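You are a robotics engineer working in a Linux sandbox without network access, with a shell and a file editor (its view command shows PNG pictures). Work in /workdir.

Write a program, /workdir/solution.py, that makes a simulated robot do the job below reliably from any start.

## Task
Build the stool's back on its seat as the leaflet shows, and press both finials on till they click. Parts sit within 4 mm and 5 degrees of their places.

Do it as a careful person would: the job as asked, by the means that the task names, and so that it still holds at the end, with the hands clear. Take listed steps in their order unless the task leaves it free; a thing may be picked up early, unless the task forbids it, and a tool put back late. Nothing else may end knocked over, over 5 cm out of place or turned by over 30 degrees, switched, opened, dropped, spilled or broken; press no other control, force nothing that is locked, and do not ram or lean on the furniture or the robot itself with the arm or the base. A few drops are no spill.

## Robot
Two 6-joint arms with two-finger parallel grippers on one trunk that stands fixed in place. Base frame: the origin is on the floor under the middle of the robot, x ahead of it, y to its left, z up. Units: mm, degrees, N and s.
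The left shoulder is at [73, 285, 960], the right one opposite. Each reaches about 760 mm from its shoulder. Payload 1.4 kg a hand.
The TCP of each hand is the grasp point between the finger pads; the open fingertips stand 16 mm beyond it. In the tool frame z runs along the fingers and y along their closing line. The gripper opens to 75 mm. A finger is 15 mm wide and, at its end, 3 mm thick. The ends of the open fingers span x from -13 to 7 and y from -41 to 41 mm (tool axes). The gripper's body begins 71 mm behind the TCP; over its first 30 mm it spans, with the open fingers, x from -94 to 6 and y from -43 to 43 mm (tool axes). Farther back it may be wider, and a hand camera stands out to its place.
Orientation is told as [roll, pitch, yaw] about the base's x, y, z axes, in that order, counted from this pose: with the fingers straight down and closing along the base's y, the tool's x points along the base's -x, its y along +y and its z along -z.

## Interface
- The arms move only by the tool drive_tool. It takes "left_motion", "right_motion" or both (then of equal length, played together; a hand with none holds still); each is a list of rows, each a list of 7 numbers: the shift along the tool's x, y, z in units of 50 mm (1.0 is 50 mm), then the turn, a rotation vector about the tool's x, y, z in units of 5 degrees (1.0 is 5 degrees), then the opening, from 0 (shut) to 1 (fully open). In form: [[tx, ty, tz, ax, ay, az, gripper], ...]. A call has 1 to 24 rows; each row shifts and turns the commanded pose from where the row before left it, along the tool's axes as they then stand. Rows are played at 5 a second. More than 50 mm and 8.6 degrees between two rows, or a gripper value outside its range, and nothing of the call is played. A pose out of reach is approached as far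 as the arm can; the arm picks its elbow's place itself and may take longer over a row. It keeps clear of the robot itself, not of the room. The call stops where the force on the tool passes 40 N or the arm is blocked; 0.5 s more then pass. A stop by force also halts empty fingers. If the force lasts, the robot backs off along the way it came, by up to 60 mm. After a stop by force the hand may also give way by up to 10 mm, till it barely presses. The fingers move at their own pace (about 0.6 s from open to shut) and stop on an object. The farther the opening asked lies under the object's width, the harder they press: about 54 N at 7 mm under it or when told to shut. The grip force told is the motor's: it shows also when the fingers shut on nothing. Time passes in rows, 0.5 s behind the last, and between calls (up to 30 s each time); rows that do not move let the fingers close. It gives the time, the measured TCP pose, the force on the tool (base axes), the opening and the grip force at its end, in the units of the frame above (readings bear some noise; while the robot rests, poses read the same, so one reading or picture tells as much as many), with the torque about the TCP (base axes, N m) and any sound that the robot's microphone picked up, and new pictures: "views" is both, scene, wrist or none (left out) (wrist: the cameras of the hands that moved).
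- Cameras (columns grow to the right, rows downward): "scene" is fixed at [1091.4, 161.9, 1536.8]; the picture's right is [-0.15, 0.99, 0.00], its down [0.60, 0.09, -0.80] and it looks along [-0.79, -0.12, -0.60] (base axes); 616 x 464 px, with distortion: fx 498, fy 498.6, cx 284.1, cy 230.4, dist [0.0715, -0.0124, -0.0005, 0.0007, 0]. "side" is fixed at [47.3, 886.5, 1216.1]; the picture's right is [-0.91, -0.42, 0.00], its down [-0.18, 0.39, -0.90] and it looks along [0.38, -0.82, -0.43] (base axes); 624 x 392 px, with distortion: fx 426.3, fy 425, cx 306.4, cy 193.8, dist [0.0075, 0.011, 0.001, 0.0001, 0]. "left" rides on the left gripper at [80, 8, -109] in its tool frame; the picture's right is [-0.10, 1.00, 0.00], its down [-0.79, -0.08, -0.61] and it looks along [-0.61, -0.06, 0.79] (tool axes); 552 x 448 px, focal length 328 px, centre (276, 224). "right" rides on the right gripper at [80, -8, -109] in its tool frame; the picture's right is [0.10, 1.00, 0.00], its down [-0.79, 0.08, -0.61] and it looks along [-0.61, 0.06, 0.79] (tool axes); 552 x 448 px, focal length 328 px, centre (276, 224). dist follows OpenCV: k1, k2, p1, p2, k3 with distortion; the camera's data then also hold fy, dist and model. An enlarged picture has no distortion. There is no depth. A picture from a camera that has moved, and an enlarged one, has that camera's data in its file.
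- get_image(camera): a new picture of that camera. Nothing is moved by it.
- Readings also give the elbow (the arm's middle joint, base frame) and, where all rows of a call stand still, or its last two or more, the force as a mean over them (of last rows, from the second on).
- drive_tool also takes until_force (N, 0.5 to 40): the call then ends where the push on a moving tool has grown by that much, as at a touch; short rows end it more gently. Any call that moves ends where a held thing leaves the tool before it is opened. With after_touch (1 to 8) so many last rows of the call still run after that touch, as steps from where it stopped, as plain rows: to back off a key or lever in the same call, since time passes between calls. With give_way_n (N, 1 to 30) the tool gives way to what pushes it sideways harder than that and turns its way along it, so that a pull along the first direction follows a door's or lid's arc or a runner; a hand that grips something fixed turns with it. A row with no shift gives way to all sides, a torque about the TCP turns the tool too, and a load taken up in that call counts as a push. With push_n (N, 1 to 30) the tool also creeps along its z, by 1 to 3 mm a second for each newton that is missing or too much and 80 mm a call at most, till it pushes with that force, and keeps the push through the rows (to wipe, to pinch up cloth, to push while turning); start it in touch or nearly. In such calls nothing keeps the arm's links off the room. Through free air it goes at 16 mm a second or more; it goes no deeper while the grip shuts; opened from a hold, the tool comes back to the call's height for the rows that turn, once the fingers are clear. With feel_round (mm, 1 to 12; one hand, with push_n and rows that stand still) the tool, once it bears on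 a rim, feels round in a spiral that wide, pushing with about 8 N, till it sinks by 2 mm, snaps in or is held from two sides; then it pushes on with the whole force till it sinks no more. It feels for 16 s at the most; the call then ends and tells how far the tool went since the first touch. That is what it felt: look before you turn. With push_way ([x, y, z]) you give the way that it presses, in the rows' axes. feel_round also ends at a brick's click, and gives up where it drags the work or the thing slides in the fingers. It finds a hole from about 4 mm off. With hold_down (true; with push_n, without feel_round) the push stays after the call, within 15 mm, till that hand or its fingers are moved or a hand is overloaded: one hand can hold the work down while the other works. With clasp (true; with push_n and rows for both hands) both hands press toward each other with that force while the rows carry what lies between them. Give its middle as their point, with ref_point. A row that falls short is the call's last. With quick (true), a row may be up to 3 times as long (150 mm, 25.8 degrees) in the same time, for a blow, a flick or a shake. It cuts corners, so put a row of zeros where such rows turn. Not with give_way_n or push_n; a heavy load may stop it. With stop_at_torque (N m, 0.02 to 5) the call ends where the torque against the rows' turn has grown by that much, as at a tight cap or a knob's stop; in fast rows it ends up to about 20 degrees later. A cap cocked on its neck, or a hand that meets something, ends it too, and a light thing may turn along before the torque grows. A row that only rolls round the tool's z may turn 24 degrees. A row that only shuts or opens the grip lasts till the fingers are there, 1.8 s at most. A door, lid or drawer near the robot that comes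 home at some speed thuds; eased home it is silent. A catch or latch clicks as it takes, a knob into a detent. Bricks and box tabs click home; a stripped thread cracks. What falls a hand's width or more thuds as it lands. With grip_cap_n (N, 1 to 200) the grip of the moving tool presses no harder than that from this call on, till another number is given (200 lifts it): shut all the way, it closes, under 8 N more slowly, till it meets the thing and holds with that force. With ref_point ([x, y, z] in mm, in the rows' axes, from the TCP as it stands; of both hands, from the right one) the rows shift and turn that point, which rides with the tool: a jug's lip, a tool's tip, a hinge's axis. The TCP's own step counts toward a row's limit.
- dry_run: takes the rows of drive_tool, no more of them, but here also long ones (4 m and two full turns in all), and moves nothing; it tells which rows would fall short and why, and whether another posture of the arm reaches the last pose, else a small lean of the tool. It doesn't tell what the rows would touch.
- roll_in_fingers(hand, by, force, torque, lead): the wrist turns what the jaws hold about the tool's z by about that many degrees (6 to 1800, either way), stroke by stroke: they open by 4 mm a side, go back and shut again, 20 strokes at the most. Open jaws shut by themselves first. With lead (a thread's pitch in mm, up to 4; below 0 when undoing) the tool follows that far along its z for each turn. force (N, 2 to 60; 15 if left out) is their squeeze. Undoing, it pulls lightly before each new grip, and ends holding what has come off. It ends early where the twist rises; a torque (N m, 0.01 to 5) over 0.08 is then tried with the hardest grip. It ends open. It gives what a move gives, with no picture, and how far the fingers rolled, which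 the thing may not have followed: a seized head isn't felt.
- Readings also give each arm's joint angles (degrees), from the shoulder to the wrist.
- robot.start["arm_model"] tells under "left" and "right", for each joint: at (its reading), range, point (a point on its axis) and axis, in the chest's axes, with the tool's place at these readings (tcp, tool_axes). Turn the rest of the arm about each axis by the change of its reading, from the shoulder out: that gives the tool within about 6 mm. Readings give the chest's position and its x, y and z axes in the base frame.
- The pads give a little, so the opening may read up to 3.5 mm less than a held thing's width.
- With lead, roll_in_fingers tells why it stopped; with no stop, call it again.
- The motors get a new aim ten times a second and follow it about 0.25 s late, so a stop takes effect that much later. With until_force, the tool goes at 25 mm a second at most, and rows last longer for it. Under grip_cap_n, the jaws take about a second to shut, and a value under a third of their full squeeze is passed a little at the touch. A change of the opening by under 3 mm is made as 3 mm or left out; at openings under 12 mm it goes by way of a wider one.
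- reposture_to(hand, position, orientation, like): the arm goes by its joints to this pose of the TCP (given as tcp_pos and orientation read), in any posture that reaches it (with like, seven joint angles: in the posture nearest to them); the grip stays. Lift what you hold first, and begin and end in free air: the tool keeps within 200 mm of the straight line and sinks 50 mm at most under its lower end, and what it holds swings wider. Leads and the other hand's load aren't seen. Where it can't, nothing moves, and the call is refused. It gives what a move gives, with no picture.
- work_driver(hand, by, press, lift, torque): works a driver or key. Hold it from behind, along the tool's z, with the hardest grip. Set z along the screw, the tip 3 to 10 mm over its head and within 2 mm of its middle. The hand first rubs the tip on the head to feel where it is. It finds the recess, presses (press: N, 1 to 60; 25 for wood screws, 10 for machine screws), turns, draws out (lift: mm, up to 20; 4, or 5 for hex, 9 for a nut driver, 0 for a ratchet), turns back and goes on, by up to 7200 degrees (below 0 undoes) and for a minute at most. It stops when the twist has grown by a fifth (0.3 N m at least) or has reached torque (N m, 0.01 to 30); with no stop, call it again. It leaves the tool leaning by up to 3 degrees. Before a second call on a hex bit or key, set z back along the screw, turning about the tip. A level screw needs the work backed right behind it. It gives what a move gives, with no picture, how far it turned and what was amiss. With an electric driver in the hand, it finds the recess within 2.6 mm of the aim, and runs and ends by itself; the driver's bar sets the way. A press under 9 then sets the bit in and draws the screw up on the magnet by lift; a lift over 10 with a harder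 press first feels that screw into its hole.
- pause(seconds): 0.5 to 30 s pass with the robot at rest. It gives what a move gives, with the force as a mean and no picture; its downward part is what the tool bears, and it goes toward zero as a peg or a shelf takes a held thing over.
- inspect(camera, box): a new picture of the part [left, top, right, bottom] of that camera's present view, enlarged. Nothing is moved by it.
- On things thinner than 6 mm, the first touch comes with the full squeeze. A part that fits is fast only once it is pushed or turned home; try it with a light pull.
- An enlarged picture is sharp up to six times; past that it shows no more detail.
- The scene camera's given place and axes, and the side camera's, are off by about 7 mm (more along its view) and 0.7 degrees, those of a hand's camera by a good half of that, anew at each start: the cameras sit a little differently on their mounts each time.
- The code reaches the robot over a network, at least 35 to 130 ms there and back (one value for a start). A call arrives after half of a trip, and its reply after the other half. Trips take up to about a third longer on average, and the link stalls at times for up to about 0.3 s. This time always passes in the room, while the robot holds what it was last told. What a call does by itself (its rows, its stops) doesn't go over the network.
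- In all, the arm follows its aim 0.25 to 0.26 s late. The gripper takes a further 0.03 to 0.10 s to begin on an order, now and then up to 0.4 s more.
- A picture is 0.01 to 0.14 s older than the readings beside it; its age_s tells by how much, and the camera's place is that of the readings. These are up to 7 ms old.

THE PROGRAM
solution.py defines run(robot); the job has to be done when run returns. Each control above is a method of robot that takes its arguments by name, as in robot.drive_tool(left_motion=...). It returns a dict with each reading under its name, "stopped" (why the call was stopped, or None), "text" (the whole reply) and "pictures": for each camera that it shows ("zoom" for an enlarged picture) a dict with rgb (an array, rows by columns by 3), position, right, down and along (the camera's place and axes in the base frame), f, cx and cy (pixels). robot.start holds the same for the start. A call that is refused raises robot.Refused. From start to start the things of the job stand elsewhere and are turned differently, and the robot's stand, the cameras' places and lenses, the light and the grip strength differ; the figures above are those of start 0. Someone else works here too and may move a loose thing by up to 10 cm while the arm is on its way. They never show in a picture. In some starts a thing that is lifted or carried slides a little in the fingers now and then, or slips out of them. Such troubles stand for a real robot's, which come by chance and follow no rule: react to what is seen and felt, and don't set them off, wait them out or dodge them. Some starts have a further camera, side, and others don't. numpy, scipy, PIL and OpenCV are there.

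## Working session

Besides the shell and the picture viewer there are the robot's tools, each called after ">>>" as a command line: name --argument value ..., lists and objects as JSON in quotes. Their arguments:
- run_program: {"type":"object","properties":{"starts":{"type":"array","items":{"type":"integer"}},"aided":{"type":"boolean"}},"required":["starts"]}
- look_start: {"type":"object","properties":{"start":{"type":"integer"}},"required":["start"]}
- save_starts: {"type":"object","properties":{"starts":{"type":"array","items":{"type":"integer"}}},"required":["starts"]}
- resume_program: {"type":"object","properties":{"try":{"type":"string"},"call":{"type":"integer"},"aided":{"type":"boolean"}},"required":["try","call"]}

Start 0 reads:
clock: 0.0
left_tcp_pos: [272.8, 11.5, 975.6]
left_orientation: [-0.1, -0.6, -0.7]
left_force: [-0.8, 0.7, 0.1]
left_torque: [0.03, 0.03, -0.02]
left_width: 75.0
left_finger_force: 0.0
left_joint angles: [48.5, 25.3, 0.0, 74.5, 79.8, 90.3, 47.9]
left_elbow: [148.0, 200.9, 1199.0]
right_tcp_pos: [180.7, -526.1, 972.5]
right_orientation: [-0.5, -0.2, -0.7]
right_force: [0.0, -0.1, 0.7]
right_torque: [-0.02, -0.04, 0.0]
right_width: 75.0
right_finger_force: 0.1
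right_joint angles: [-53.9, 1.3, 0.0, 105.0, 73.2, 90.1, -53.3]
right_elbow: [74.9, -321.0, 1224.0]
chest position: [-0.2, 0.2, 960.1]
chest axes: [[1.0, 0.0, 0.0], [0.0, 1.0, 0.0], [0.0, 0.0, 1.0]]
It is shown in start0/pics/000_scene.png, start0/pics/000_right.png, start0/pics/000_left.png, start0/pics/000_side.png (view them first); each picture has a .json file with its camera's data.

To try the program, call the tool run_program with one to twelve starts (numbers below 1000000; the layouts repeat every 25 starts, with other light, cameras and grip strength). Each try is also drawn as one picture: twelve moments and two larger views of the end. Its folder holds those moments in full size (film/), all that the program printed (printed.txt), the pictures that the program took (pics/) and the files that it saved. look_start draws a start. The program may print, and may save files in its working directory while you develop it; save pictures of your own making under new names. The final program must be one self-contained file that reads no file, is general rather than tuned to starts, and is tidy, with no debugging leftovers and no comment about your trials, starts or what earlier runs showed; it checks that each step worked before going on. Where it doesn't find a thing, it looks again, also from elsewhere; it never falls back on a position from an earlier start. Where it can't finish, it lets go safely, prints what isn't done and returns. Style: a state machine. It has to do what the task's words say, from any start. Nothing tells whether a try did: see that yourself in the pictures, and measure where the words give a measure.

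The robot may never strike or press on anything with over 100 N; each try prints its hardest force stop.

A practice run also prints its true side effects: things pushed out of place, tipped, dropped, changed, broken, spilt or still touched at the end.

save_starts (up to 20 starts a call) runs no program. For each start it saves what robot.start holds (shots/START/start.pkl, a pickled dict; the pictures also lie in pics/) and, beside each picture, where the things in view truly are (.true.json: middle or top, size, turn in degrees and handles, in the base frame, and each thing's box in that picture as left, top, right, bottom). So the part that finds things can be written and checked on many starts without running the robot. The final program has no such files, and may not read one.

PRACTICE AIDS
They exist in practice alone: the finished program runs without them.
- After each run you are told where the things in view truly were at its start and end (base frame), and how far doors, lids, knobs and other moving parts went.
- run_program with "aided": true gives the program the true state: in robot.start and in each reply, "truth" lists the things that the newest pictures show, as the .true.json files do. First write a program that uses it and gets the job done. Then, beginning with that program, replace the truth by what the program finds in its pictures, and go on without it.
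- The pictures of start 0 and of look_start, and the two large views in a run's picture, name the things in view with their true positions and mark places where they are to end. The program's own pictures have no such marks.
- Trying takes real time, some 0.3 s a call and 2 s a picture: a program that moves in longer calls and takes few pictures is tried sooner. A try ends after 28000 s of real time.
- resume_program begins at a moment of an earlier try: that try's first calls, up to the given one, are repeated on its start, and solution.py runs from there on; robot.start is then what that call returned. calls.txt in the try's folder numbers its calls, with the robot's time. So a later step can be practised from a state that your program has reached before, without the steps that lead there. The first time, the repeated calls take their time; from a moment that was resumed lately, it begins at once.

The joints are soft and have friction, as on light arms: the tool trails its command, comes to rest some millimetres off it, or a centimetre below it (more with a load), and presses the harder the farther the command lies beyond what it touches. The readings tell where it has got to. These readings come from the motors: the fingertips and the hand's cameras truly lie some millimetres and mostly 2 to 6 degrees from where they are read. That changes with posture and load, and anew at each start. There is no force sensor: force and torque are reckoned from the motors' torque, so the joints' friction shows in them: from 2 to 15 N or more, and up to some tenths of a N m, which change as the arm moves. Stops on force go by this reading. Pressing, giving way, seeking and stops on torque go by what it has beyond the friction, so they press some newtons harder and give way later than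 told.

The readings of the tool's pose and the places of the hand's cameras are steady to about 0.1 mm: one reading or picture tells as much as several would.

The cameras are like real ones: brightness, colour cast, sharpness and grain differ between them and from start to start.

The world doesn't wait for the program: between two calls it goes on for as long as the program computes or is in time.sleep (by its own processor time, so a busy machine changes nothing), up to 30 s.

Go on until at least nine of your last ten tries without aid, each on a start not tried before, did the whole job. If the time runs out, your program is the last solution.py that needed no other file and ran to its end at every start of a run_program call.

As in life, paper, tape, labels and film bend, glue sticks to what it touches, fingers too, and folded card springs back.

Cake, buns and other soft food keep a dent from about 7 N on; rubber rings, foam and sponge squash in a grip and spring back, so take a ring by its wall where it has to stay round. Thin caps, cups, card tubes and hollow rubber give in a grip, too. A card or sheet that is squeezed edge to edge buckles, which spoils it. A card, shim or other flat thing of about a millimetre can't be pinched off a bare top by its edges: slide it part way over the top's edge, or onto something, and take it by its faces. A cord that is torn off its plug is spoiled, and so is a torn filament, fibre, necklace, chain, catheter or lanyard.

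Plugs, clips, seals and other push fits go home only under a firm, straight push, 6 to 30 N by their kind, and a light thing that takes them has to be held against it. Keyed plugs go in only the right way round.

```bash
cd /workdir; ls -laR . | head -60; cat start0/pics/*.json; nproc; free -g; python3 -c "import numpy, scipy, cv2, PIL; print(numpy.__version__, scipy.__version__, cv2.__version__, PIL.__version__)"
```

```text
.:
total 16
drwxr-xr-x  4 agent agent 4096 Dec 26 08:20 .
drwxr-xr-x 22 root  root  4096 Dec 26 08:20 ..
drwxr-xr-x  2 agent agent 4096 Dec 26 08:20 pics
drwxr-xr-x  3 agent agent 4096 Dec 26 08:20 start0

./pics:
total 8
drwxr-xr-x 2 agent agent 4096 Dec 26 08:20 .
drwxr-xr-x 4 agent agent 4096 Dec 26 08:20 ..

./start0:
total 12
drwxr-xr-x 3 agent agent 4096 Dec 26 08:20 .
drwxr-xr-x 4 agent agent 4096 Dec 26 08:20 ..
drwxr-xr-x 2 agent agent 4096 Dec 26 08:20 pics

./start0/pics:
total 1368
drwxr-xr-x 2 agent agent   4096 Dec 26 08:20 .
drwxr-xr-x 3 agent agent   4096 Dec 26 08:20 ..
-rw-r--r-- 1 agent agent    196 Jan  1  1970 000_left.json
-rw-r--r-- 1 agent agent 350506 Jan  1  1970 000_left.png
-rw-r--r-- 1 agent agent    197 Jan  1  1970 000_right.json
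-rw-r--r-- 1 agent agent 281169 Jan  1  1970 000_right.png
-rw-r--r-- 1 agent agent    276 Jan  1  1970 000_scene.json
-rw-r--r-- 1 agent agent 412448 Jan  1  1970 000_scene.png
-rw-r--r-- 1 agent agent    270 Jan  1  1970 000_side.json
-rw-r--r-- 1 agent agent 325111 Jan  1  1970 000_side.png
{"position": [191.6, 20.8, 1084.1], "right": [0.1094, 0.994, -0.0011], "down": [0.7803, -0.0852, 0.6197], "along": [0.6159, -0.0686, -0.7849], "f": 328.5, "cx": 276.0, "cy": 224.0, "age_s": 0.035}{"position": [99.5, -532.8, 1081.3], "right": [-0.0858, 0.9963, -0.0086], "down": [0.7861, 0.0729, 0.6139], "along": [0.6122, 0.0459, -0.7893], "f": 328.5, "cx": 276.0, "cy": 224.0, "age_s": 0.034}{"position": [1091.4, 161.9, 1536.8], "right": [-0.1485, 0.9889, 0.0], "down": [0.5952, 0.0894, -0.7986], "along": [-0.7898, -0.1186, -0.6018], "f": 498.0, "cx": 284.1, "cy": 230.4, "fy": 498.6, "dist": [0.0715, -0.0124, -0.0005, 0.0007, 0], "model": "radial", "age_s": 0.046}{"position": [47.3, 886.5, 1216.1], "right": [-0.9092, -0.4163, 0.0], "down": [-0.1803, 0.3937, -0.9014], "along": [0.3752, -0.8196, -0.433], "f": 426.3, "cx": 306.4, "cy": 193.8, "fy": 425.0, "dist": [0.0075, 0.011, 0.001, 0.0001, 0], "model": "radial", "age_s": 0.036}2
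               total        used        free      shared  buff/cache   available
Mem:               3           0           3           0           0           3
Swap:              0           0           0
2.3.5 1.16.1 4.12.0 12.3.0
```

View /workdir/start0/pics/000_scene.png

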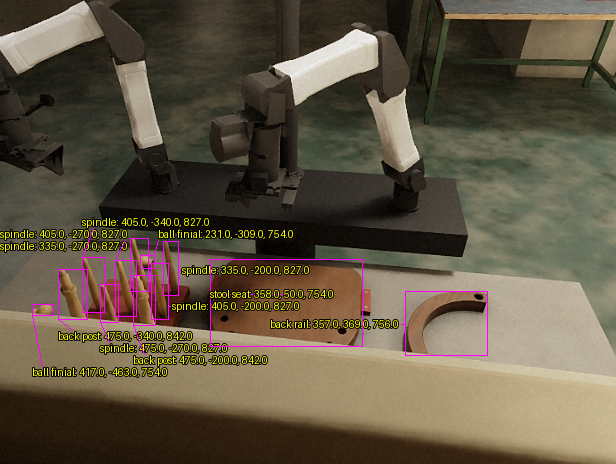

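View /workdir/start0/pics/000_right.png

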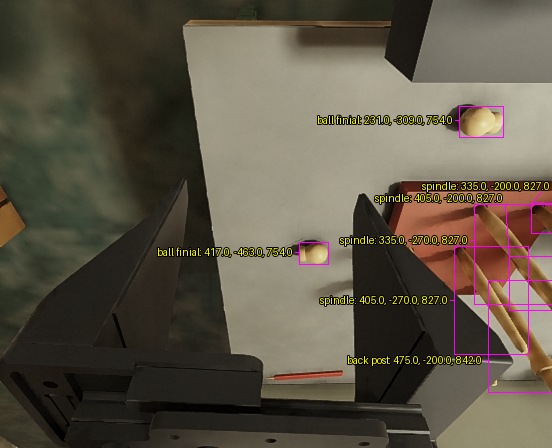

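View /workdir/start0/pics/000_left.png

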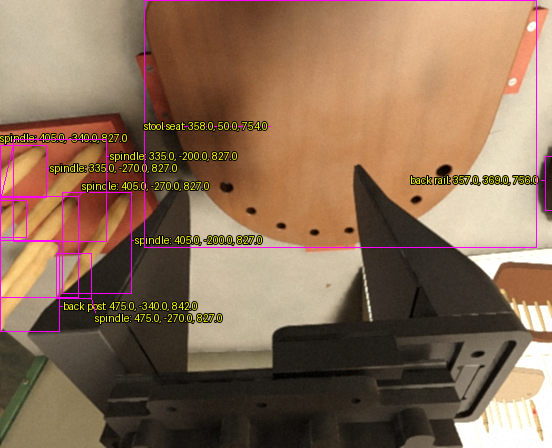

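View /workdir/start0/pics/000_side.png

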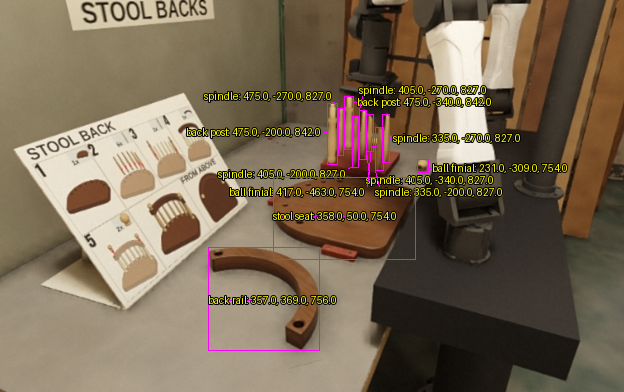

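>>> save_starts --starts '[0,1,2,3,4,5,6,7,8,9,10,11,12]'

```text
shots/0: start.pkl, pics/000_scene.true.json, pics/000_right.true.json, pics/000_left.true.json, pics/000_side.true.json
shots/1: start.pkl, pics/000_scene.true.json, pics/000_right.true.json, pics/000_left.true.json, pics/000_side.true.json
shots/2: start.pkl, pics/000_scene.true.json, pics/000_right.true.json, pics/000_left.true.json, pics/000_side.true.json
shots/3: start.pkl, pics/000_scene.true.json, pics/000_right.true.json, pics/000_left.true.json, pics/000_side.true.json
shots/4: start.pkl, pics/000_scene.true.json, pics/000_right.true.json, pics/000_left.true.json, pics/000_side.true.json
shots/5: start.pkl, pics/000_scene.true.json, pics/000_right.true.json, pics/000_left.true.json, pics/000_side.true.json
shots/6: start.pkl, pics/000_scene.true.json, pics/000_right.true.json, pics/000_left.true.json, pics/000_side.true.json
shots/7: start.pkl, pics/000_scene.true.json, pics/000_right.true.json, pics/000_left.true.json, pics/000_side.true.json
shots/8: start.pkl, pics/000_scene.true.json, pics/000_right.true.json, pics/000_left.true.json, pics/000_side.true.json
shots/9: start.pkl, pics/000_scene.true.json, pics/000_right.true.json, pics/000_left.true.json, pics/000_side.true.json
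shots/10: start.pkl, pics/000_scene.true.json, pics/000_right.true.json, pics/000_left.true.json, pics/000_side.true.json
shots/11: start.pkl, pics/000_scene.true.json, pics/000_right.true.json, pics/000_left.true.json, pics/000_side.true.json
shots/12: start.pkl, pics/000_scene.true.json, pics/000_right.true.json, pics/000_left.true.json, pics/000_side.true.json
```

>>> look_start --start 1

```text
clock: 0.0
left_tcp_pos: [271.1, 31.8, 975.1]
left_orientation: [0.1, -0.6, -0.7]
left_force: [0.3, 0.4, 0.8]
left_torque: [0.01, -0.04, -0.03]
left_width: 75.0
left_finger_force: 0.1
left_joint angles: [46.7, 21.5, 0.0, 79.9, 78.2, 90.5, 46.0]
left_elbow: [139.9, 215.0, 1206.0]
right_tcp_pos: [194.3, -525.5, 970.7]
right_orientation: [-0.3, 0.2, -0.6]
right_force: [0.3, 1.2, 0.9]
right_torque: [0.0, 0.04, 0.0]
right_width: 75.0
right_finger_force: 0.1
right_joint angles: [-51.6, 3.3, 0.0, 103.4, 73.2, 90.3, -51.0]
right_elbow: [81.7, -327.0, 1224.0]
chest position: [-0.1, 0.1, 959.9]
chest axes: [[1.0, 0.0004, 0.0], [-0.0004, 1.0, 0.0], [0.0, 0.0, 1.0]]
pictures: runs/002_start1/pics/000_scene.png, runs/002_start1/pics/000_right.png, runs/002_start1/pics/000_left.png, runs/002_start1/pics/000_side.png
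```

```bash
cd /workdir; cat shots/0/pics/000_scene.true.json; echo; cat shots/0/pics/000_left.true.json; echo; python3 -c "
import pickle
d=pickle.load(open('shots/0/start.pkl','rb'))
for k,v in d.items():
    if k=='pictures':
        for c,p in v.items(): print(c,{kk:(vv.shape if kk=='rgb' else vv) for kk,vv in p.items()})
    else: print(k,repr(v))
"
```

```text
{"time_s": 0.0, "things": [{"name": "back post", "centre": [475.0, -340.0, 842.0], "size": [26.0, 26.0, 194.0], "yaw": -90.0, "tilt": 0, "foot_top_z": [745.0, 939.0], "box": [58, 269, 87, 319]}, {"name": "spindle", "centre": [405.0, -200.0, 827.0], "size": [17.0, 17.0, 164.0], "yaw": -90.0, "tilt": 0, "foot_top_z": [745.0, 909.0], "box": [151, 263, 168, 319]}, {"name": "spindle", "centre": [335.0, -270.0, 827.0], "size": [17.0, 17.0, 164.0], "yaw": -90.0, "tilt": 0, "foot_top_z": [745.0, 909.0], "box": [130, 238, 148, 291]}, {"name": "spindle", "centre": [405.0, -270.0, 827.0], "size": [17.0, 17.0, 164.0], "yaw": -90.0, "tilt": 0, "foot_top_z": [745.0, 909.0], "box": [115, 260, 136, 316]}, {"name": "spindle", "centre": [405.0, -340.0, 827.0], "size": [17.0, 17.0, 164.0], "yaw": -90.0, "tilt": 0, "foot_top_z": [745.0, 909.0], "box": [82, 257, 104, 312]}, {"name": "spindle", "centre": [475.0, -270.0, 827.0], "size": [17.0, 17.0, 164.0], "yaw": -90.0, "tilt": 0, "foot_top_z": [745.0, 909.0], "box": [100, 284, 118, 322]}, {"name": "spindle", "centre": [335.0, -200.0, 827.0], "size": [17.0, 17.0, 164.0], "yaw": -90.0, "tilt": 0, "foot_top_z": [745.0, 909.0], "box": [163, 241, 178, 295]}, {"name": "back post", "centre": [475.0, -200.0, 842.0], "size": [26.0, 26.0, 194.0], "yaw": -90.0, "tilt": 0, "foot_top_z": [745.0, 939.0], "box": [133, 275, 155, 325]}, {"name": "back rail", "centre": [357.0, 369.0, 756.0], "size":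 [284.0, 117.0, 32.0], "yaw": 154.0, "tilt": 0, "foot_top_z": [740.0, 772.0], "box": [405, 291, 487, 355]}, {"name": "ball finial", "centre": [417.0, -463.0, 754.0], "size": [30.0, 30.0, 37.0], "yaw": -75.0, "tilt": 79, "foot_top_z": [736.0, 773.0], "box": [32, 304, 53, 315]}, {"name": "ball finial", "centre": [231.0, -309.0, 754.0], "size": [30.0, 30.0, 37.0], "yaw": 82.0, "tilt": 79, "foot_top_z": [736.0, 773.0], "box": [140, 255, 154, 268]}, {"name": "stool seat", "centre": [358.0, 50.0, 754.0], "size": [320.0, 305.0, 28.0], "yaw": -90.0, "tilt": 0, "foot_top_z": [740.0, 768.0], "box": [210, 259, 362, 346]}]}
{"time_s": 0.0, "things": [{"name": "back post", "centre": [475.0, -340.0, 842.0], "size": [26.0, 26.0, 194.0], "yaw": -90.0, "tilt": 0, "foot_top_z": [745.0, 939.0], "box": [0, 240, 59, 331]}, {"name": "spindle", "centre": [405.0, -200.0, 827.0], "size": [17.0, 17.0, 164.0], "yaw": -90.0, "tilt": 0, "foot_top_z": [745.0, 909.0], "box": [62, 192, 131, 293]}, {"name": "spindle", "centre": [335.0, -270.0, 827.0], "size": [17.0, 17.0, 164.0], "yaw": -90.0, "tilt": 0, "foot_top_z": [745.0, 909.0], "box": [0, 145, 46, 197]}, {"name": "spindle", "centre": [405.0, -270.0, 827.0], "size": [17.0, 17.0, 164.0], "yaw": -90.0, "tilt": 0, "foot_top_z": [745.0, 909.0], "box": [0, 196, 78, 297]}, {"name": "spindle", "centre": [405.0, -340.0, 827.0], "size": [17.0, 17.0, 164.0], "yaw": -90.0, "tilt": 0, "foot_top_z": [745.0, 909.0], "box": [0, 200, 26, 237]}, {"name": "spindle", "centre": [475.0, -270.0, 827.0], "size": [17.0, 17.0, 164.0], "yaw": -90.0, "tilt": 0, "foot_top_z": [745.0, 909.0], "box": [56, 253, 91, 298]}, {"name": "spindle", "centre": [335.0, -200.0, 827.0], "size": [17.0, 17.0, 164.0], "yaw": -90.0, "tilt": 0, "foot_top_z": [745.0, 909.0], "box": [13, 139, 106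, 241]}, {"name": "back post", "centre": [475.0, -200.0, 842.0], "size": [26.0, 26.0, 194.0], "yaw": -90.0, "tilt": 0, "foot_top_z": [745.0, 939.0]}, {"name": "back rail", "centre": [357.0, 369.0, 756.0], "size": [284.0, 117.0, 32.0], "yaw": 154.0, "tilt": 0, "foot_top_z": [740.0, 772.0], "box": [545, 156, 552, 210]}, {"name": "ball finial", "centre": [417.0, -463.0, 754.0], "size": [30.0, 30.0, 37.0], "yaw": -75.0, "tilt": 79, "foot_top_z": [736.0, 773.0]}, {"name": "ball finial", "centre": [231.0, -309.0, 754.0], "size": [30.0, 30.0, 37.0], "yaw": 82.0, "tilt": 79, "foot_top_z": [736.0, 773.0]}, {"name": "stool seat", "centre": [358.0, 50.0, 754.0], "size": [320.0, 305.0, 28.0], "yaw": -90.0, "tilt": 0, "foot_top_z": [740.0, 768.0], "box": [144, 0, 536, 247]}]}
stopped None
text 'clock: 0.0\nleft_tcp_pos: [272.8, 11.5, 975.6]\nleft_orientation: [-0.1, -0.6, -0.7]\nleft_force: [-0.8, 0.7, 0.1]\nleft_torque: [0.03, 0.03, -0.02]\nleft_width: 75.0\nleft_finger_force: 0.0\nleft_joint angles: [48.5, 25.3, 0.0, 74.5, 79.8, 90.3, 47.9]\nleft_elbow: [148.0, 200.9, 1199.0]\nright_tcp_pos: [180.7, -526.1, 972.5]\nright_orientation: [-0.5, -0.2, -0.7]\nright_force: [0.0, -0.1, 0.7]\nright_torque: [-0.02, -0.04, 0.0]\nright_width: 75.0\nright_finger_force: 0.1\nright_joint angles: [-53.9, 1.3, 0.0, 105.0, 73.2, 90.1, -53.3]\nright_elbow: [74.9, -321.0, 1224.0]\nchest position: [-0.2, 0.2, 960.1]\nchest axes: [[1.0, 0.0, 0.0], [0.0, 1.0, 0.0], [0.0, 0.0, 1.0]]'
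clock 0.0
left_tcp_pos [272.8, 11.5, 975.6]
left_orientation [-0.1, -0.6, -0.7]
left_force [-0.8, 0.7, 0.1]
left_torque [0.03, 0.03, -0.02]
left_width 75.0
left_finger_force 0.0
left_joint angles [48.5, 25.3, 0.0, 74.5, 79.8, 90.3, 47.9]
left_elbow [148.0, 200.9, 1199.0]
right_tcp_pos [180.7, -526.1, 972.5]
right_orientation [-0.5, -0.2, -0.7]
right_force [0.0, -0.1, 0.7]
right_torque [-0.02, -0.04, 0.0]
right_width 75.0
right_finger_force 0.1
right_joint angles [-53.9, 1.3, 0.0, 105.0, 73.2, 90.1, -53.3]
right_elbow [74.9, -321.0, 1224.0]
chest position [-0.2, 0.2, 960.1]
chest axes [[1.0, 0.0, 0.0], [0.0, 1.0, 0.0], [0.0, 0.0, 1.0]]
scene {'position': array([1091.4,  161.9, 1536.8]), 'right': array([-0.1485,  0.9889,  0.    ]), 'down': array([ 0.5952,  0.0894, -0.7986]), 'along': array([-0.7898, -0.1186, -0.6018]), 'f': 498.0, 'cx': 284.1, 'cy': 230.4, 'fy': 498.6, 'dist': array([ 0.0715, -0.0124, -0.0005,  0.0007,  0.    ]), 'model': 'radial', 'age_s': 0.046, 'rgb': (464, 616, 3)}
right {'position': array([  99.5, -532.8, 1081.3]), 'right': array([-0.0858,  0.9963, -0.0086]), 'down': array([0.7861, 0.0729, 0.6139]), 'along': array([ 0.6122,  0.0459, -0.7893]), 'f': 328.5, 'cx': 276.0, 'cy': 224.0, 'age_s': 0.034, 'rgb': (448, 552, 3)}
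left {'position': array([ 191.6,   20.8, 1084.1]), 'right': array([ 0.1094,  0.994 , -0.0011]), 'down': array([ 0.7803, -0.0852,  0.6197]), 'along': array([ 0.6159, -0.0686, -0.7849]), 'f': 328.5, 'cx': 276.0, 'cy': 224.0, 'age_s': 0.035, 'rgb': (448, 552, 3)}
side {'position': array([  47.3,  886.5, 1216.1]), 'right': array([-0.9092, -0.4163,  0.    ]), 'down': array([-0.1803,  0.3937, -0.9014]), 'along': array([ 0.3752, -0.8196, -0.433 ]), 'f': 426.3, 'cx': 306.4, 'cy': 193.8, 'fy': 425.0, 'dist': array([0.0075, 0.011 , 0.001 , 0.0001, 0.    ]), 'model': 'radial', 'age_s': 0.036, 'rgb': (392, 624, 3)}
arm_model {'left': {'at': [48.55, 25.26, 0.0, 74.5, 79.75, 90.33, 47.88], 'range': [[-148.0, 173.0], [-88.0, 118.0], [0.0, 0.0], [2.0, 175.0], [-88.0, 88.0], [2.0, 178.0], [-118.0, 118.0]], 'point': [[60.0, 300.0, -40.9], [73.2, 285.0, 0.0], [73.2, 285.0, 0.0], [147.8, 200.6, 238.8], [314.4, 12.0, 256.4], [341.0, -18.1, 182.7], [315.2, 11.4, 147.1]], 'axis': [[0.0, 0.0, -1.0], [0.7495, 0.662, 0.0], [0.0, 0.0, 0.0], [0.7495, 0.662, 0.0], [0.7495, 0.662, 0.0], [0.662, -0.7495, 0.0086], [-0.01, 0.0026, 0.9999]], 'slides': [False, False, False, False, False, False, False], 'tcp': [272.5, 11.6, 15.6], 'tool_axes': [[-0.9999, 0.0116, -0.0101], [0.0117, 0.9999, -0.0025], [0.01, -0.0026, -0.9999]]}, 'right': {'at': [-53.92, 1.26, 0.0, 104.99, 73.23, 90.13, -53.26], 'range': [[-148.0, 173.0], [-88.0, 118.0], [0.0, 0.0], [2.0, 175.0], [-88.0, 88.0], [2.0, 178.0], [-118.0, 118.0]], 'point': [[60.0, -300.0, -40.9], [71.8, -316.1, 0.0], [71.8, -316.1, 0.0], [75.2, -320.9, 263.9], [223.6, -524.5, 253.0], [247.3, -557.0, 179.3], [224.1, -525.4, 143.7]], 'axis': [[0.0, 0.0, 1.0], [0.8082, 0.5889, 0.0], [0.0, 0.0, 0.0], [0.8082, 0.5889, 0.0], [0.8082, 0.5889, 0.0], [-0.5889, 0.8081, -0.009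], [0.0035, -0.0086, -1.0]], 'slides': [False, False, False, False, False, False, False], 'tcp': [180.6, -526.0, 12.5], 'tool_axes': [[-0.9999, 0.0115, -0.0036], [0.0116, 0.9999, -0.0085], [0.0035, -0.0086, -1.0]]}}
```

View /workdir/runs/002_start1/pics/000_side.png

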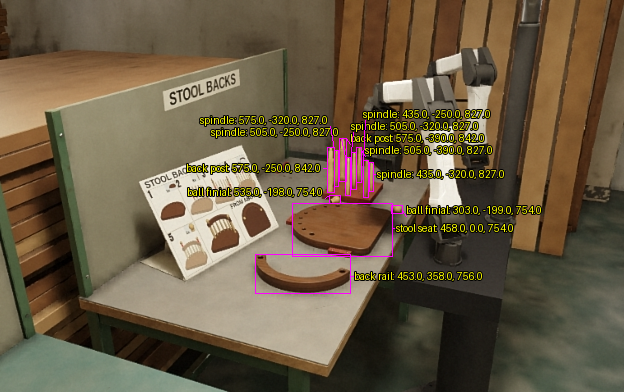

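>>> save_starts --starts '[13,14,15,16,17,18,19,20,21,22,23,24]'

```text
shots/13: start.pkl, pics/000_scene.true.json, pics/000_right.true.json, pics/000_left.true.json, pics/000_side.true.json
shots/14: start.pkl, pics/000_scene.true.json, pics/000_right.true.json, pics/000_left.true.json, pics/000_side.true.json
shots/15: start.pkl, pics/000_scene.true.json, pics/000_right.true.json, pics/000_left.true.json, pics/000_side.true.json
shots/16: start.pkl, pics/000_scene.true.json, pics/000_right.true.json, pics/000_left.true.json, pics/000_side.true.json
shots/17: start.pkl, pics/000_scene.true.json, pics/000_right.true.json, pics/000_left.true.json, pics/000_side.true.json
shots/18: start.pkl, pics/000_scene.true.json, pics/000_right.true.json, pics/000_left.true.json, pics/000_side.true.json
shots/19: start.pkl, pics/000_scene.true.json, pics/000_right.true.json, pics/000_left.true.json, pics/000_side.true.json
shots/20: start.pkl, pics/000_scene.true.json, pics/000_right.true.json, pics/000_left.true.json, pics/000_side.true.json
shots/21: start.pkl, pics/000_scene.true.json, pics/000_right.true.json, pics/000_left.true.json, pics/000_side.true.json
shots/22: start.pkl, pics/000_scene.true.json, pics/000_right.true.json, pics/000_left.true.json, pics/000_side.true.json
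shots/23: start.pkl, pics/000_scene.true.json, pics/000_right.true.json, pics/000_left.true.json, pics/000_side.true.json
shots/24: start.pkl, pics/000_scene.true.json, pics/000_right.true.json, pics/000_left.true.json, pics/000_side.true.json
```

```bash
cd /workdir; cat > /tmp/ls.py <<'E'
import json,glob,pickle
for s in range(25):
    th={}
    import os
    if not os.path.exists(f'shots/{s}'): continue
    allt=[]
    for f in sorted(glob.glob(f'shots/{s}/pics/*.true.json')):
        for t in json.load(open(f))['things']:
            k=(t['name'],tuple(t['centre']))
            th[k]=t
    d=pickle.load(open(f'shots/{s}/start.pkl','rb'))
    print('---',s,list(d['pictures']),d['left_tcp_pos'],d['right_tcp_pos'],d['chest position'], d['pictures']['scene']['position'])
    for n in ['stool seat','back rail','ball finial','back post','spindle']:
        print('  ',n,[(t['centre'],t['yaw'],t['tilt'],t['size']) if n not in('spindle','back post') else t['centre'][:2] for k,t in th.items() if k[0]==n], [t['size'] for k,t in th.items() if k[0]==n][:1] if n in('spindle','back post') else '')
    print('  other',[(k,t['size']) for k,t in th.items() if k[0] not in ['stool seat','back rail','ball finial','back post','spindle']])
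E
python3 /tmp/ls.py
```

```text
--- 0 ['scene', 'right', 'left', 'side'] [272.8, 11.5, 975.6] [180.7, -526.1, 972.5] [-0.2, 0.2, 960.1] [1091.4  161.9 1536.8]
   stool seat [([358.0, 50.0, 754.0], -90.0, 0, [320.0, 305.0, 28.0])] 
   back rail [([357.0, 369.0, 756.0], 154.0, 0, [284.0, 117.0, 32.0])] 
   ball finial [([417.0, -463.0, 754.0], -75.0, 79, [30.0, 30.0, 37.0]), ([231.0, -309.0, 754.0], 82.0, 79, [30.0, 30.0, 37.0])] 
   back post [[475.0, -340.0], [475.0, -200.0]] [[26.0, 26.0, 194.0]]
   spindle [[405.0, -200.0], [335.0, -270.0], [405.0, -270.0], [405.0, -340.0], [475.0, -270.0], [335.0, -200.0]] [[17.0, 17.0, 164.0]]
  other []
--- 1 ['scene', 'right', 'left', 'side'] [271.1, 31.8, 975.1] [194.3, -525.5, 970.7] [-0.1, 0.1, 959.9] [ 271.5  717.5 1548.3]
   stool seat [([458.0, 0.0, 754.0], -90.0, 0, [320.0, 305.0, 28.0])] 
   back rail [([453.0, 358.0, 756.0], 3.0, 0, [284.0, 117.0, 32.0])] 
   ball finial [([535.0, -198.0, 754.0], 47.0, 79, [30.0, 30.0, 37.0]), ([303.0, -199.0, 754.0], -33.0, 79, [30.0, 30.0, 37.0])] 
   back post [[575.0, -390.0], [575.0, -250.0]] [[26.0, 26.0, 194.0]]
   spindle [[505.0, -250.0], [435.0, -320.0], [505.0, -320.0], [505.0, -390.0], [575.0, -320.0], [435.0, -250.0]] [[17.0, 17.0, 164.0]]
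  other []
--- 2 ['scene', 'right', 'left', 'side'] [271.5, 24.6, 975.0] [211.7, -511.8, 971.0] [-0.1, 0.0, 960.0] [  93.  -477.9 1828.3]
   stool seat [([408.0, 100.0, 754.0], -90.0, 0, [320.0, 305.0, 28.0])] 
   back rail [([452.0, 400.0, 756.0], -1.0, 0, [284.0, 117.0, 32.0])] 
   ball finial [([372.0, -104.0, 754.0], 152.0, 79, [30.0, 30.0, 37.0]), ([368.0, -387.0, 754.0], 148.0, 79, [30.0, 30.0, 37.0])] 
   back post [[525.0, -290.0], [525.0, -150.0]] [[26.0, 26.0, 194.0]]
   spindle [[455.0, -150.0], [385.0, -220.0], [455.0, -220.0], [455.0, -290.0], [525.0, -220.0], [385.0, -150.0]] [[17.0, 17.0, 164.0]]
  other []
--- 3 ['scene', 'right', 'left', 'side'] [271.7, 16.7, 975.4] [314.2, -371.4, 1026.8] [-0.1, 0.1, 959.9] [ 1157.5 -1359.1  1815.8]
   stool seat [([458.0, 0.0, 754.0], -90.0, 0, [320.0, 305.0, 28.0])] 
   back rail [([472.0, 368.0, 756.0], -50.0, 0, [284.0, 117.0, 32.0])] 
   ball finial [([486.0, -494.0, 754.0], -106.0, 79, [30.0, 30.0, 37.0]), ([329.0, -254.0, 754.0], 154.0, 79, [30.0, 30.0, 37.0])] 
   back post [[575.0, -390.0], [575.0, -250.0]] [[26.0, 26.0, 194.0]]
   spindle [[505.0, -250.0], [435.0, -320.0], [505.0, -320.0], [505.0, -390.0], [575.0, -320.0], [435.0, -250.0]] [[17.0, 17.0, 164.0]]
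  other []
--- 4 ['scene', 'right', 'left', 'side'] [310.1, 109.3, 976.4] [233.7, -494.1, 971.6] [0.0, 0.0, 959.8] [ 739.8 -754.4 1491.7]
   stool seat [([458.0, 100.0, 754.0], -90.0, 0, [320.0, 305.0, 28.0])] 
   back rail [([440.0, 503.0, 756.0], -49.0, 0, [284.0, 117.0, 32.0])] 
   ball finial [([444.0, -101.0, 754.0], 126.0, 79, [30.0, 30.0, 37.0]), ([336.0, -176.0, 754.0], 83.0, 79, [30.0, 30.0, 37.0])] 
   back post [[575.0, -290.0], [575.0, -150.0]] [[26.0, 26.0, 194.0]]
   spindle [[505.0, -150.0], [435.0, -220.0], [505.0, -220.0], [505.0, -290.0], [575.0, -220.0], [435.0, -150.0]] [[17.0, 17.0, 164.0]]
  other []
--- 5 ['scene', 'right', 'left', 'side'] [273.0, 11.4, 969.1] [196.2, -522.6, 1000.4] [-0.0, -0.2, 960.1] [ 639.3 -727.3 1641.6]
   stool seat [([358.0, 50.0, 754.0], -90.0, 0, [320.0, 305.0, 28.0])] 
   back rail [([430.0, 371.0, 756.0], -36.0, 0, [284.0, 117.0, 32.0])] 
   ball finial [([557.0, -10.0, 754.0], 156.0, 79, [30.0, 30.0, 37.0]), ([210.0, -198.0, 754.0], -105.0, 79, [30.0, 30.0, 37.0])] 
   back post [[475.0, -340.0], [475.0, -200.0]] [[26.0, 26.0, 194.0]]
   spindle [[405.0, -200.0], [335.0, -270.0], [405.0, -270.0], [405.0, -340.0], [475.0, -270.0], [335.0, -200.0]] [[17.0, 17.0, 164.0]]
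  other []
--- 6 ['scene', 'right', 'left', 'side'] [271.1, 1.8, 975.4] [198.0, -523.0, 999.0] [-0.0, -0.0, 959.9] [ 561.8 -704.7 1718.2]
   stool seat [([408.0, 50.0, 754.0], -90.0, 0, [320.0, 305.0, 28.0])] 
   back rail [([493.0, 378.0, 756.0], 119.0, 0, [284.0, 117.0, 32.0])] 
   ball finial [([509.0, -430.0, 754.0], 25.0, 79, [30.0, 30.0, 37.0]), ([338.0, -332.0, 754.0], -116.0, 79, [30.0, 30.0, 37.0])] 
   back post [[525.0, -340.0], [525.0, -200.0]] [[26.0, 26.0, 194.0]]
   spindle [[455.0, -200.0], [385.0, -270.0], [455.0, -270.0], [455.0, -340.0], [525.0, -270.0], [385.0, -200.0]] [[17.0, 17.0, 164.0]]
  other []
--- 7 ['scene', 'right', 'left', 'side'] [264.4, 57.7, 975.6] [239.8, -491.4, 971.1] [-0.1, -0.3, 960.1] [ 317.8  944.9 1513.1]
   stool seat [([408.0, 100.0, 754.0], -90.0, 0, [320.0, 305.0, 28.0])] 
   back rail [([392.0, 428.0, 756.0], 172.0, 0, [284.0, 117.0, 32.0])] 
   ball finial [([470.0, -417.0, 754.0], -144.0, 79, [30.0, 30.0, 37.0]), ([620.0, -3.0, 754.0], 55.0, 79, [30.0, 30.0, 37.0])] 
   back post [[525.0, -290.0], [525.0, -150.0]] [[26.0, 26.0, 194.0]]
   spindle [[455.0, -150.0], [385.0, -220.0], [455.0, -220.0], [455.0, -290.0], [525.0, -220.0], [385.0, -150.0]] [[17.0, 17.0, 164.0]]
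  other []
--- 8 ['scene', 'right', 'left', 'side'] [269.9, -18.1, 975.1] [172.4, -529.9, 972.9] [0.1, -0.0, 959.9] [ -60.3 1465.7 1840.7]
   stool seat [([508.0, -50.0, 754.0], -90.0, 0, [320.0, 305.0, 28.0])] 
   back rail [([487.0, 306.0, 756.0], 130.0, 0, [284.0, 117.0, 32.0])] 
   ball finial [([436.0, -314.0, 754.0], 160.0, 79, [30.0, 30.0, 37.0]), ([336.0, -304.0, 754.0], 57.0, 79, [30.0, 30.0, 37.0])] 
   back post [[625.0, -440.0], [625.0, -300.0]] [[26.0, 26.0, 194.0]]
   spindle [[555.0, -300.0], [485.0, -370.0], [555.0, -370.0], [555.0, -440.0], [625.0, -370.0], [485.0, -300.0]] [[17.0, 17.0, 164.0]]
  other []
--- 9 ['scene', 'right', 'left', 'side'] [269.9, 39.4, 974.7] [296.1, -260.1, 972.7] [-0.1, -0.1, 959.9] [1071.7  287.1 1717.5]
   stool seat [([408.0, 100.0, 754.0], -90.0, 0, [320.0, 305.0, 28.0])] 
   back rail [([388.0, 466.0, 756.0], -97.0, 0, [284.0, 117.0, 32.0])] 
   ball finial [([603.0, -206.0, 754.0], 69.0, 79, [30.0, 30.0, 37.0]), ([603.0, -381.0, 754.0], 15.0, 79, [30.0, 30.0, 37.0])] 
   back post [[525.0, -290.0], [525.0, -150.0]] [[26.0, 26.0, 194.0]]
   spindle [[455.0, -150.0], [385.0, -220.0], [455.0, -220.0], [455.0, -290.0], [525.0, -220.0], [385.0, -150.0]] [[17.0, 17.0, 164.0]]
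  other []
--- 10 ['scene', 'right', 'left', 'side'] [270.8, 31.0, 974.8] [283.3, -274.5, 1028.8] [-0.1, 0.1, 959.9] [ 208.6  900.  1553.5]
   stool seat [([458.0, 50.0, 754.0], -90.0, 0, [320.0, 305.0, 28.0])] 
   back rail [([505.0, 364.0, 756.0], 166.0, 0, [284.0, 117.0, 32.0])] 
   ball finial [([663.0, -455.0, 754.0], 136.0, 79, [30.0, 30.0, 37.0]), ([336.0, -181.0, 754.0], 66.0, 79, [30.0, 30.0, 37.0])] 
   back post [[575.0, -340.0], [575.0, -200.0]] [[26.0, 26.0, 194.0]]
   spindle [[505.0, -200.0], [435.0, -270.0], [505.0, -270.0], [505.0, -340.0], [575.0, -270.0], [435.0, -200.0]] [[17.0, 17.0, 164.0]]
  other []
--- 11 ['scene', 'right', 'left', 'side'] [262.0, 71.5, 975.6] [240.5, -490.4, 971.0] [-0.1, 0.0, 960.1] [ 284.5  860.9 1607.9]
   stool seat [([458.0, 100.0, 754.0], -90.0, 0, [320.0, 305.0, 28.0])] 
   back rail [([506.0, 460.0, 756.0], 62.0, 0, [284.0, 117.0, 32.0])] 
   ball finial [([344.0, -97.0, 754.0], 144.0, 79, [30.0, 30.0, 37.0]), ([707.0, -106.0, 754.0], -47.0, 79, [30.0, 30.0, 37.0])] 
   back post [[575.0, -290.0], [575.0, -150.0]] [[26.0, 26.0, 194.0]]
   spindle [[505.0, -150.0], [435.0, -220.0], [505.0, -220.0], [505.0, -290.0], [575.0, -220.0], [435.0, -150.0]] [[17.0, 17.0, 164.0]]
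  other []
--- 12 ['scene', 'right', 'left', 'side'] [269.9, -14.8, 975.7] [278.3, -386.8, 972.8] [-0.1, 0.1, 960.0] [1115.5  -80.5 1663.9]
   stool seat [([458.0, -50.0, 754.0], -90.0, 0, [320.0, 305.0, 28.0])] 
   back rail [([452.0, 319.0, 756.0], -49.0, 0, [284.0, 117.0, 32.0])] 
   ball finial [([302.0, -522.0, 754.0], -147.0, 79, [30.0, 30.0, 37.0]), ([684.0, -465.0, 754.0], 178.0, 79, [30.0, 30.0, 37.0])] 
   back post [[575.0, -440.0], [575.0, -300.0]] [[26.0, 26.0, 194.0]]
   spindle [[505.0, -300.0], [435.0, -370.0], [505.0, -370.0], [505.0, -440.0], [575.0, -370.0], [435.0, -300.0]] [[17.0, 17.0, 164.0]]
  other []
--- 13 ['scene', 'right', 'left', 'side'] [267.6, 56.2, 974.4] [310.7, -242.0, 972.5] [-0.1, 0.0, 960.2] [ 816.9  791.8 1987.3]
   stool seat [([457.0, 100.0, 754.0], -90.0, 0, [320.0, 305.0, 28.0])] 
   back rail [([449.0, 456.0, 756.0], 118.0, 0, [284.0, 117.0, 32.0])] 
   ball finial [([336.0, -244.0, 754.0], -146.0, 79, [30.0, 30.0, 37.0]), ([290.0, -130.0, 754.0], -95.0, 79, [30.0, 30.0, 37.0])] 
   back post [[575.0, -290.0], [575.0, -150.0]] [[26.0, 26.0, 194.0]]
   spindle [[505.0, -150.0], [435.0, -220.0], [505.0, -220.0], [505.0, -290.0], [575.0, -220.0], [435.0, -150.0]] [[17.0, 17.0, 164.0]]
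  other []
--- 14 ['scene', 'right', 'left', 'side'] [272.0, 24.8, 975.2] [208.4, -504.6, 1030.2] [0.0, -0.2, 959.7] [ 247.6  780.1 1634.8]
   stool seat [([458.0, 50.0, 754.0], -90.0, 0, [320.0, 305.0, 28.0])] 
   back rail [([476.0, 375.0, 756.0], -143.0, 0, [284.0, 117.0, 32.0])] 
   ball finial [([651.0, -44.0, 754.0], -7.0, 79, [30.0, 30.0, 37.0]), ([368.0, -159.0, 754.0], -56.0, 79, [30.0, 30.0, 37.0])] 
   back post [[575.0, -340.0], [575.0, -200.0]] [[26.0, 26.0, 194.0]]
   spindle [[505.0, -200.0], [435.0, -270.0], [505.0, -270.0], [505.0, -340.0], [575.0, -270.0], [435.0, -200.0]] [[17.0, 17.0, 164.0]]
  other []
--- 15 ['scene', 'right', 'left', 'side'] [267.9, -33.0, 975.3] [282.7, -349.6, 1011.5] [-0.2, -0.0, 960.1] [1106.1 -789.3 1754.7]
   stool seat [([408.0, -50.0, 754.0], -90.0, 0, [320.0, 305.0, 28.0])] 
   back rail [([418.0, 314.0, 756.0], -55.0, 0, [284.0, 117.0, 32.0])] 
   ball finial [([623.0, -438.0, 754.0], -21.0, 79, [30.0, 30.0, 37.0]), ([299.0, -424.0, 754.0], 114.0, 79, [30.0, 30.0, 37.0])] 
   back post [[525.0, -440.0], [525.0, -300.0]] [[26.0, 26.0, 194.0]]
   spindle [[455.0, -300.0], [385.0, -370.0], [455.0, -370.0], [455.0, -440.0], [525.0, -370.0], [385.0, -300.0]] [[17.0, 17.0, 164.0]]
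  other []
--- 16 ['scene', 'right', 'left', 'side'] [270.1, -15.1, 975.3] [249.1, -303.3, 1029.6] [0.0, -0.1, 959.9] [1002.1 -955.5 1613.7]
   stool seat [([408.0, 0.0, 754.0], -90.0, 0, [320.0, 305.0, 28.0])] 
   back rail [([374.0, 322.0, 756.0], -143.0, 0, [284.0, 117.0, 32.0])] 
   ball finial [([299.0, -260.0, 754.0], -123.0, 79, [30.0, 30.0, 37.0]), ([662.0, -382.0, 754.0], -111.0, 79, [30.0, 30.0, 37.0])] 
   back post [[525.0, -390.0], [525.0, -250.0]] [[26.0, 26.0, 194.0]]
   spindle [[455.0, -250.0], [385.0, -320.0], [455.0, -320.0], [455.0, -390.0], [525.0, -320.0], [385.0, -250.0]] [[17.0, 17.0, 164.0]]
  other []
--- 17 ['scene', 'right', 'left', 'side'] [314.5, 104.8, 974.0] [328.6, -217.2, 973.0] [-0.0, -0.0, 959.9] [1033.2  128.2 1619.9]
   stool seat [([408.0, 150.0, 754.0], -90.0, 0, [320.0, 305.0, 28.0])] 
   back rail [([427.0, 506.0, 756.0], -138.0, 0, [284.0, 117.0, 32.0])] 
   ball finial [([269.0, -166.0, 754.0], 6.0, 79, [30.0, 30.0, 37.0]), ([313.0, -287.0, 754.0], -172.0, 79, [30.0, 30.0, 37.0])] 
   back post [[525.0, -240.0], [525.0, -100.0]] [[26.0, 26.0, 194.0]]
   spindle [[455.0, -100.0], [385.0, -170.0], [455.0, -170.0], [455.0, -240.0], [525.0, -170.0], [385.0, -100.0]] [[17.0, 17.0, 164.0]]
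  other []
--- 18 ['scene', 'right', 'left', 'side'] [267.6, 56.5, 974.8] [223.0, -505.0, 998.4] [-0.0, -0.0, 960.1] [ 316.2 -752.4 1593.9]
   stool seat [([458.0, 50.0, 754.0], -90.0, 0, [320.0, 305.0, 28.0])] 
   back rail [([495.0, 427.0, 756.0], -90.0, 0, [284.0, 117.0, 32.0])] 
   ball finial [([327.0, -235.0, 754.0], -127.0, 79, [30.0, 30.0, 37.0]), ([722.0, -132.0, 754.0], 46.0, 79, [30.0, 30.0, 37.0])] 
   back post [[575.0, -340.0], [575.0, -200.0]] [[26.0, 26.0, 194.0]]
   spindle [[505.0, -200.0], [435.0, -270.0], [505.0, -270.0], [505.0, -340.0], [575.0, -270.0], [435.0, -200.0]] [[17.0, 17.0, 164.0]]
  other []
--- 19 ['scene', 'right', 'left', 'side'] [270.4, -8.7, 975.1] [296.6, -305.8, 972.9] [0.1, -0.2, 960.0] [  99.9  770.1 1397.6]
   stool seat [([458.0, 50.0, 754.0], -90.0, 0, [320.0, 305.0, 28.0])] 
   back rail [([458.0, 362.0, 756.0], -30.0, 0, [284.0, 117.0, 32.0])] 
   ball finial [([732.0, -225.0, 754.0], 31.0, 79, [30.0, 30.0, 37.0]), ([297.0, -344.0, 754.0], 55.0, 79, [30.0, 30.0, 37.0])] 
   back post [[575.0, -340.0], [575.0, -200.0]] [[26.0, 26.0, 194.0]]
   spindle [[505.0, -200.0], [435.0, -270.0], [505.0, -270.0], [505.0, -340.0], [575.0, -270.0], [435.0, -200.0]] [[17.0, 17.0, 164.0]]
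  other []
--- 20 ['scene', 'right', 'left', 'side'] [266.4, 62.1, 973.9] [225.3, -504.3, 971.1] [0.1, 0.2, 960.0] [ 330.9  944.6 1554.2]
   stool seat [([458.0, 100.0, 754.0], -90.0, 0, [320.0, 305.0, 28.0])] 
   back rail [([436.0, 493.0, 756.0], 69.0, 0, [284.0, 117.0, 32.0])] 
   ball finial [([736.0, -256.0, 754.0], 121.0, 79, [30.0, 30.0, 37.0]), ([366.0, -336.0, 754.0], -136.0, 79, [30.0, 30.0, 37.0])] 
   back post [[575.0, -290.0], [575.0, -150.0]] [[26.0, 26.0, 194.0]]
   spindle [[505.0, -150.0], [435.0, -220.0], [505.0, -220.0], [505.0, -290.0], [575.0, -220.0], [435.0, -150.0]] [[17.0, 17.0, 164.0]]
  other []
--- 21 ['scene', 'right', 'left', 'side'] [270.1, -14.7, 976.3] [177.5, -533.6, 971.6] [-0.1, -0.1, 959.9] [ 817.6  439.1 1794.9]
   stool seat [([408.0, 0.0, 754.0], -90.0, 0, [320.0, 305.0, 28.0])] 
   back rail [([426.0, 331.0, 756.0], -61.0, 0, [284.0, 117.0, 32.0])] 
   ball finial [([339.0, -284.0, 754.0], 133.0, 79, [30.0, 30.0, 37.0]), ([248.0, -264.0, 754.0], -105.0, 79, [30.0, 30.0, 37.0])] 
   back post [[525.0, -390.0], [525.0, -250.0]] [[26.0, 26.0, 194.0]]
   spindle [[455.0, -250.0], [385.0, -320.0], [455.0, -320.0], [455.0, -390.0], [525.0, -320.0], [385.0, -250.0]] [[17.0, 17.0, 164.0]]
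  other []
--- 22 ['scene', 'right', 'left', 'side'] [270.2, -12.3, 975.6] [274.3, -397.0, 972.6] [-0.0, 0.0, 959.9] [-216.3  844.8 2326.6]
   stool seat [([358.0, -50.0, 754.0], -90.0, 0, [320.0, 305.0, 28.0])] 
   back rail [([424.0, 287.0, 756.0], 142.0, 0, [284.0, 117.0, 32.0])] 
   ball finial [([236.0, -247.0, 754.0], 145.0, 79, [30.0, 30.0, 37.0]), ([307.0, -520.0, 754.0], 174.0, 79, [30.0, 30.0, 37.0])] 
   back post [[475.0, -440.0], [475.0, -300.0]] [[26.0, 26.0, 194.0]]
   spindle [[405.0, -300.0], [335.0, -370.0], [405.0, -370.0], [405.0, -440.0], [475.0, -370.0], [335.0, -300.0]] [[17.0, 17.0, 164.0]]
  other []
--- 23 ['scene', 'right', 'left', 'side'] [262.6, 66.0, 975.1] [221.2, -505.7, 971.3] [0.2, 0.2, 959.9] [ -35.4 1111.2 1642.7]
   stool seat [([508.0, 50.0, 754.0], -90.0, 0, [320.0, 305.0, 28.0])] 
   back rail [([477.0, 438.0, 756.0], -35.0, 0, [284.0, 117.0, 32.0])] 
   ball finial [([344.0, -372.0, 754.0], 163.0, 79, [30.0, 30.0, 37.0]), ([344.0, -157.0, 754.0], 122.0, 79, [30.0, 30.0, 37.0])] 
   back post [[625.0, -340.0], [625.0, -200.0]] [[26.0, 26.0, 194.0]]
   spindle [[555.0, -200.0], [485.0, -270.0], [555.0, -270.0], [555.0, -340.0], [625.0, -270.0], [485.0, -200.0]] [[17.0, 17.0, 164.0]]
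  other []
--- 24 ['scene', 'right', 'left', 'side'] [270.0, -31.9, 976.6] [158.7, -539.6, 973.7] [0.1, -0.0, 960.0] [ 482.3  616.8 1670.8]
   stool seat [([458.0, -50.0, 754.0], -90.0, 0, [320.0, 305.0, 28.0])] 
   back rail [([429.0, 282.0, 756.0], -48.0, 0, [284.0, 117.0, 32.0])] 
   ball finial [([342.0, -535.0, 754.0], 19.0, 79, [30.0, 30.0, 37.0]), ([324.0, -424.0, 754.0], -105.0, 79, [30.0, 30.0, 37.0])] 
   back post [[575.0, -440.0], [575.0, -300.0]] [[26.0, 26.0, 194.0]]
   spindle [[505.0, -300.0], [435.0, -370.0], [505.0, -370.0], [505.0, -440.0], [575.0, -370.0], [435.0, -300.0]] [[17.0, 17.0, 164.0]]
  other []
```

```bash
cd /workdir; mkdir -p tmp; cat > /tmp/mont.py <<'E'
import cv2,numpy as np,pickle
def mont(ims,cols,w,h):
    rows=(len(ims)+cols-1)//cols
    M=np.zeros((rows*h,cols*w,3),np.uint8)
    for i,(im,l) in enumerate(ims):
        s=min(w/im.shape[1],h/im.shape[0]); r=cv2.resize(im,None,fx=s,fy=s,interpolation=cv2.INTER_AREA)
        y,x=i//cols*h,i%cols*w
        M[y:y+r.shape[0],x:x+r.shape[1]]=r
        cv2.putText(M,str(l),(x+4,y+18),0,0.6,(0,255,255),2)
    return M
if __name__=='__main__':
  for cam in ['scene','side','left','right']:
    ims=[]
    for s in range(25):
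        d=pickle.load(open(f'shots/{s}/start.pkl','rb'))
        if cam in d['pictures']: ims.append((d['pictures'][cam]['rgb'][:,:,::-1],s))
    cv2.imwrite(f'tmp/m_{cam}.png',mont(ims,5,400,300))
E
python3 /tmp/mont.py; python3 -c "
import cv2,pickle
d=pickle.load(open('shots/0/start.pkl','rb'))
im=d['pictures']['side']['rgb'][:,:,::-1]
cv2.imwrite('tmp/a.png',cv2.resize(im[80:360,0:440],None,fx=3.5,fy=3.5,interpolation=cv2.INTER_CUBIC))
"
```

```text
(no output)
```

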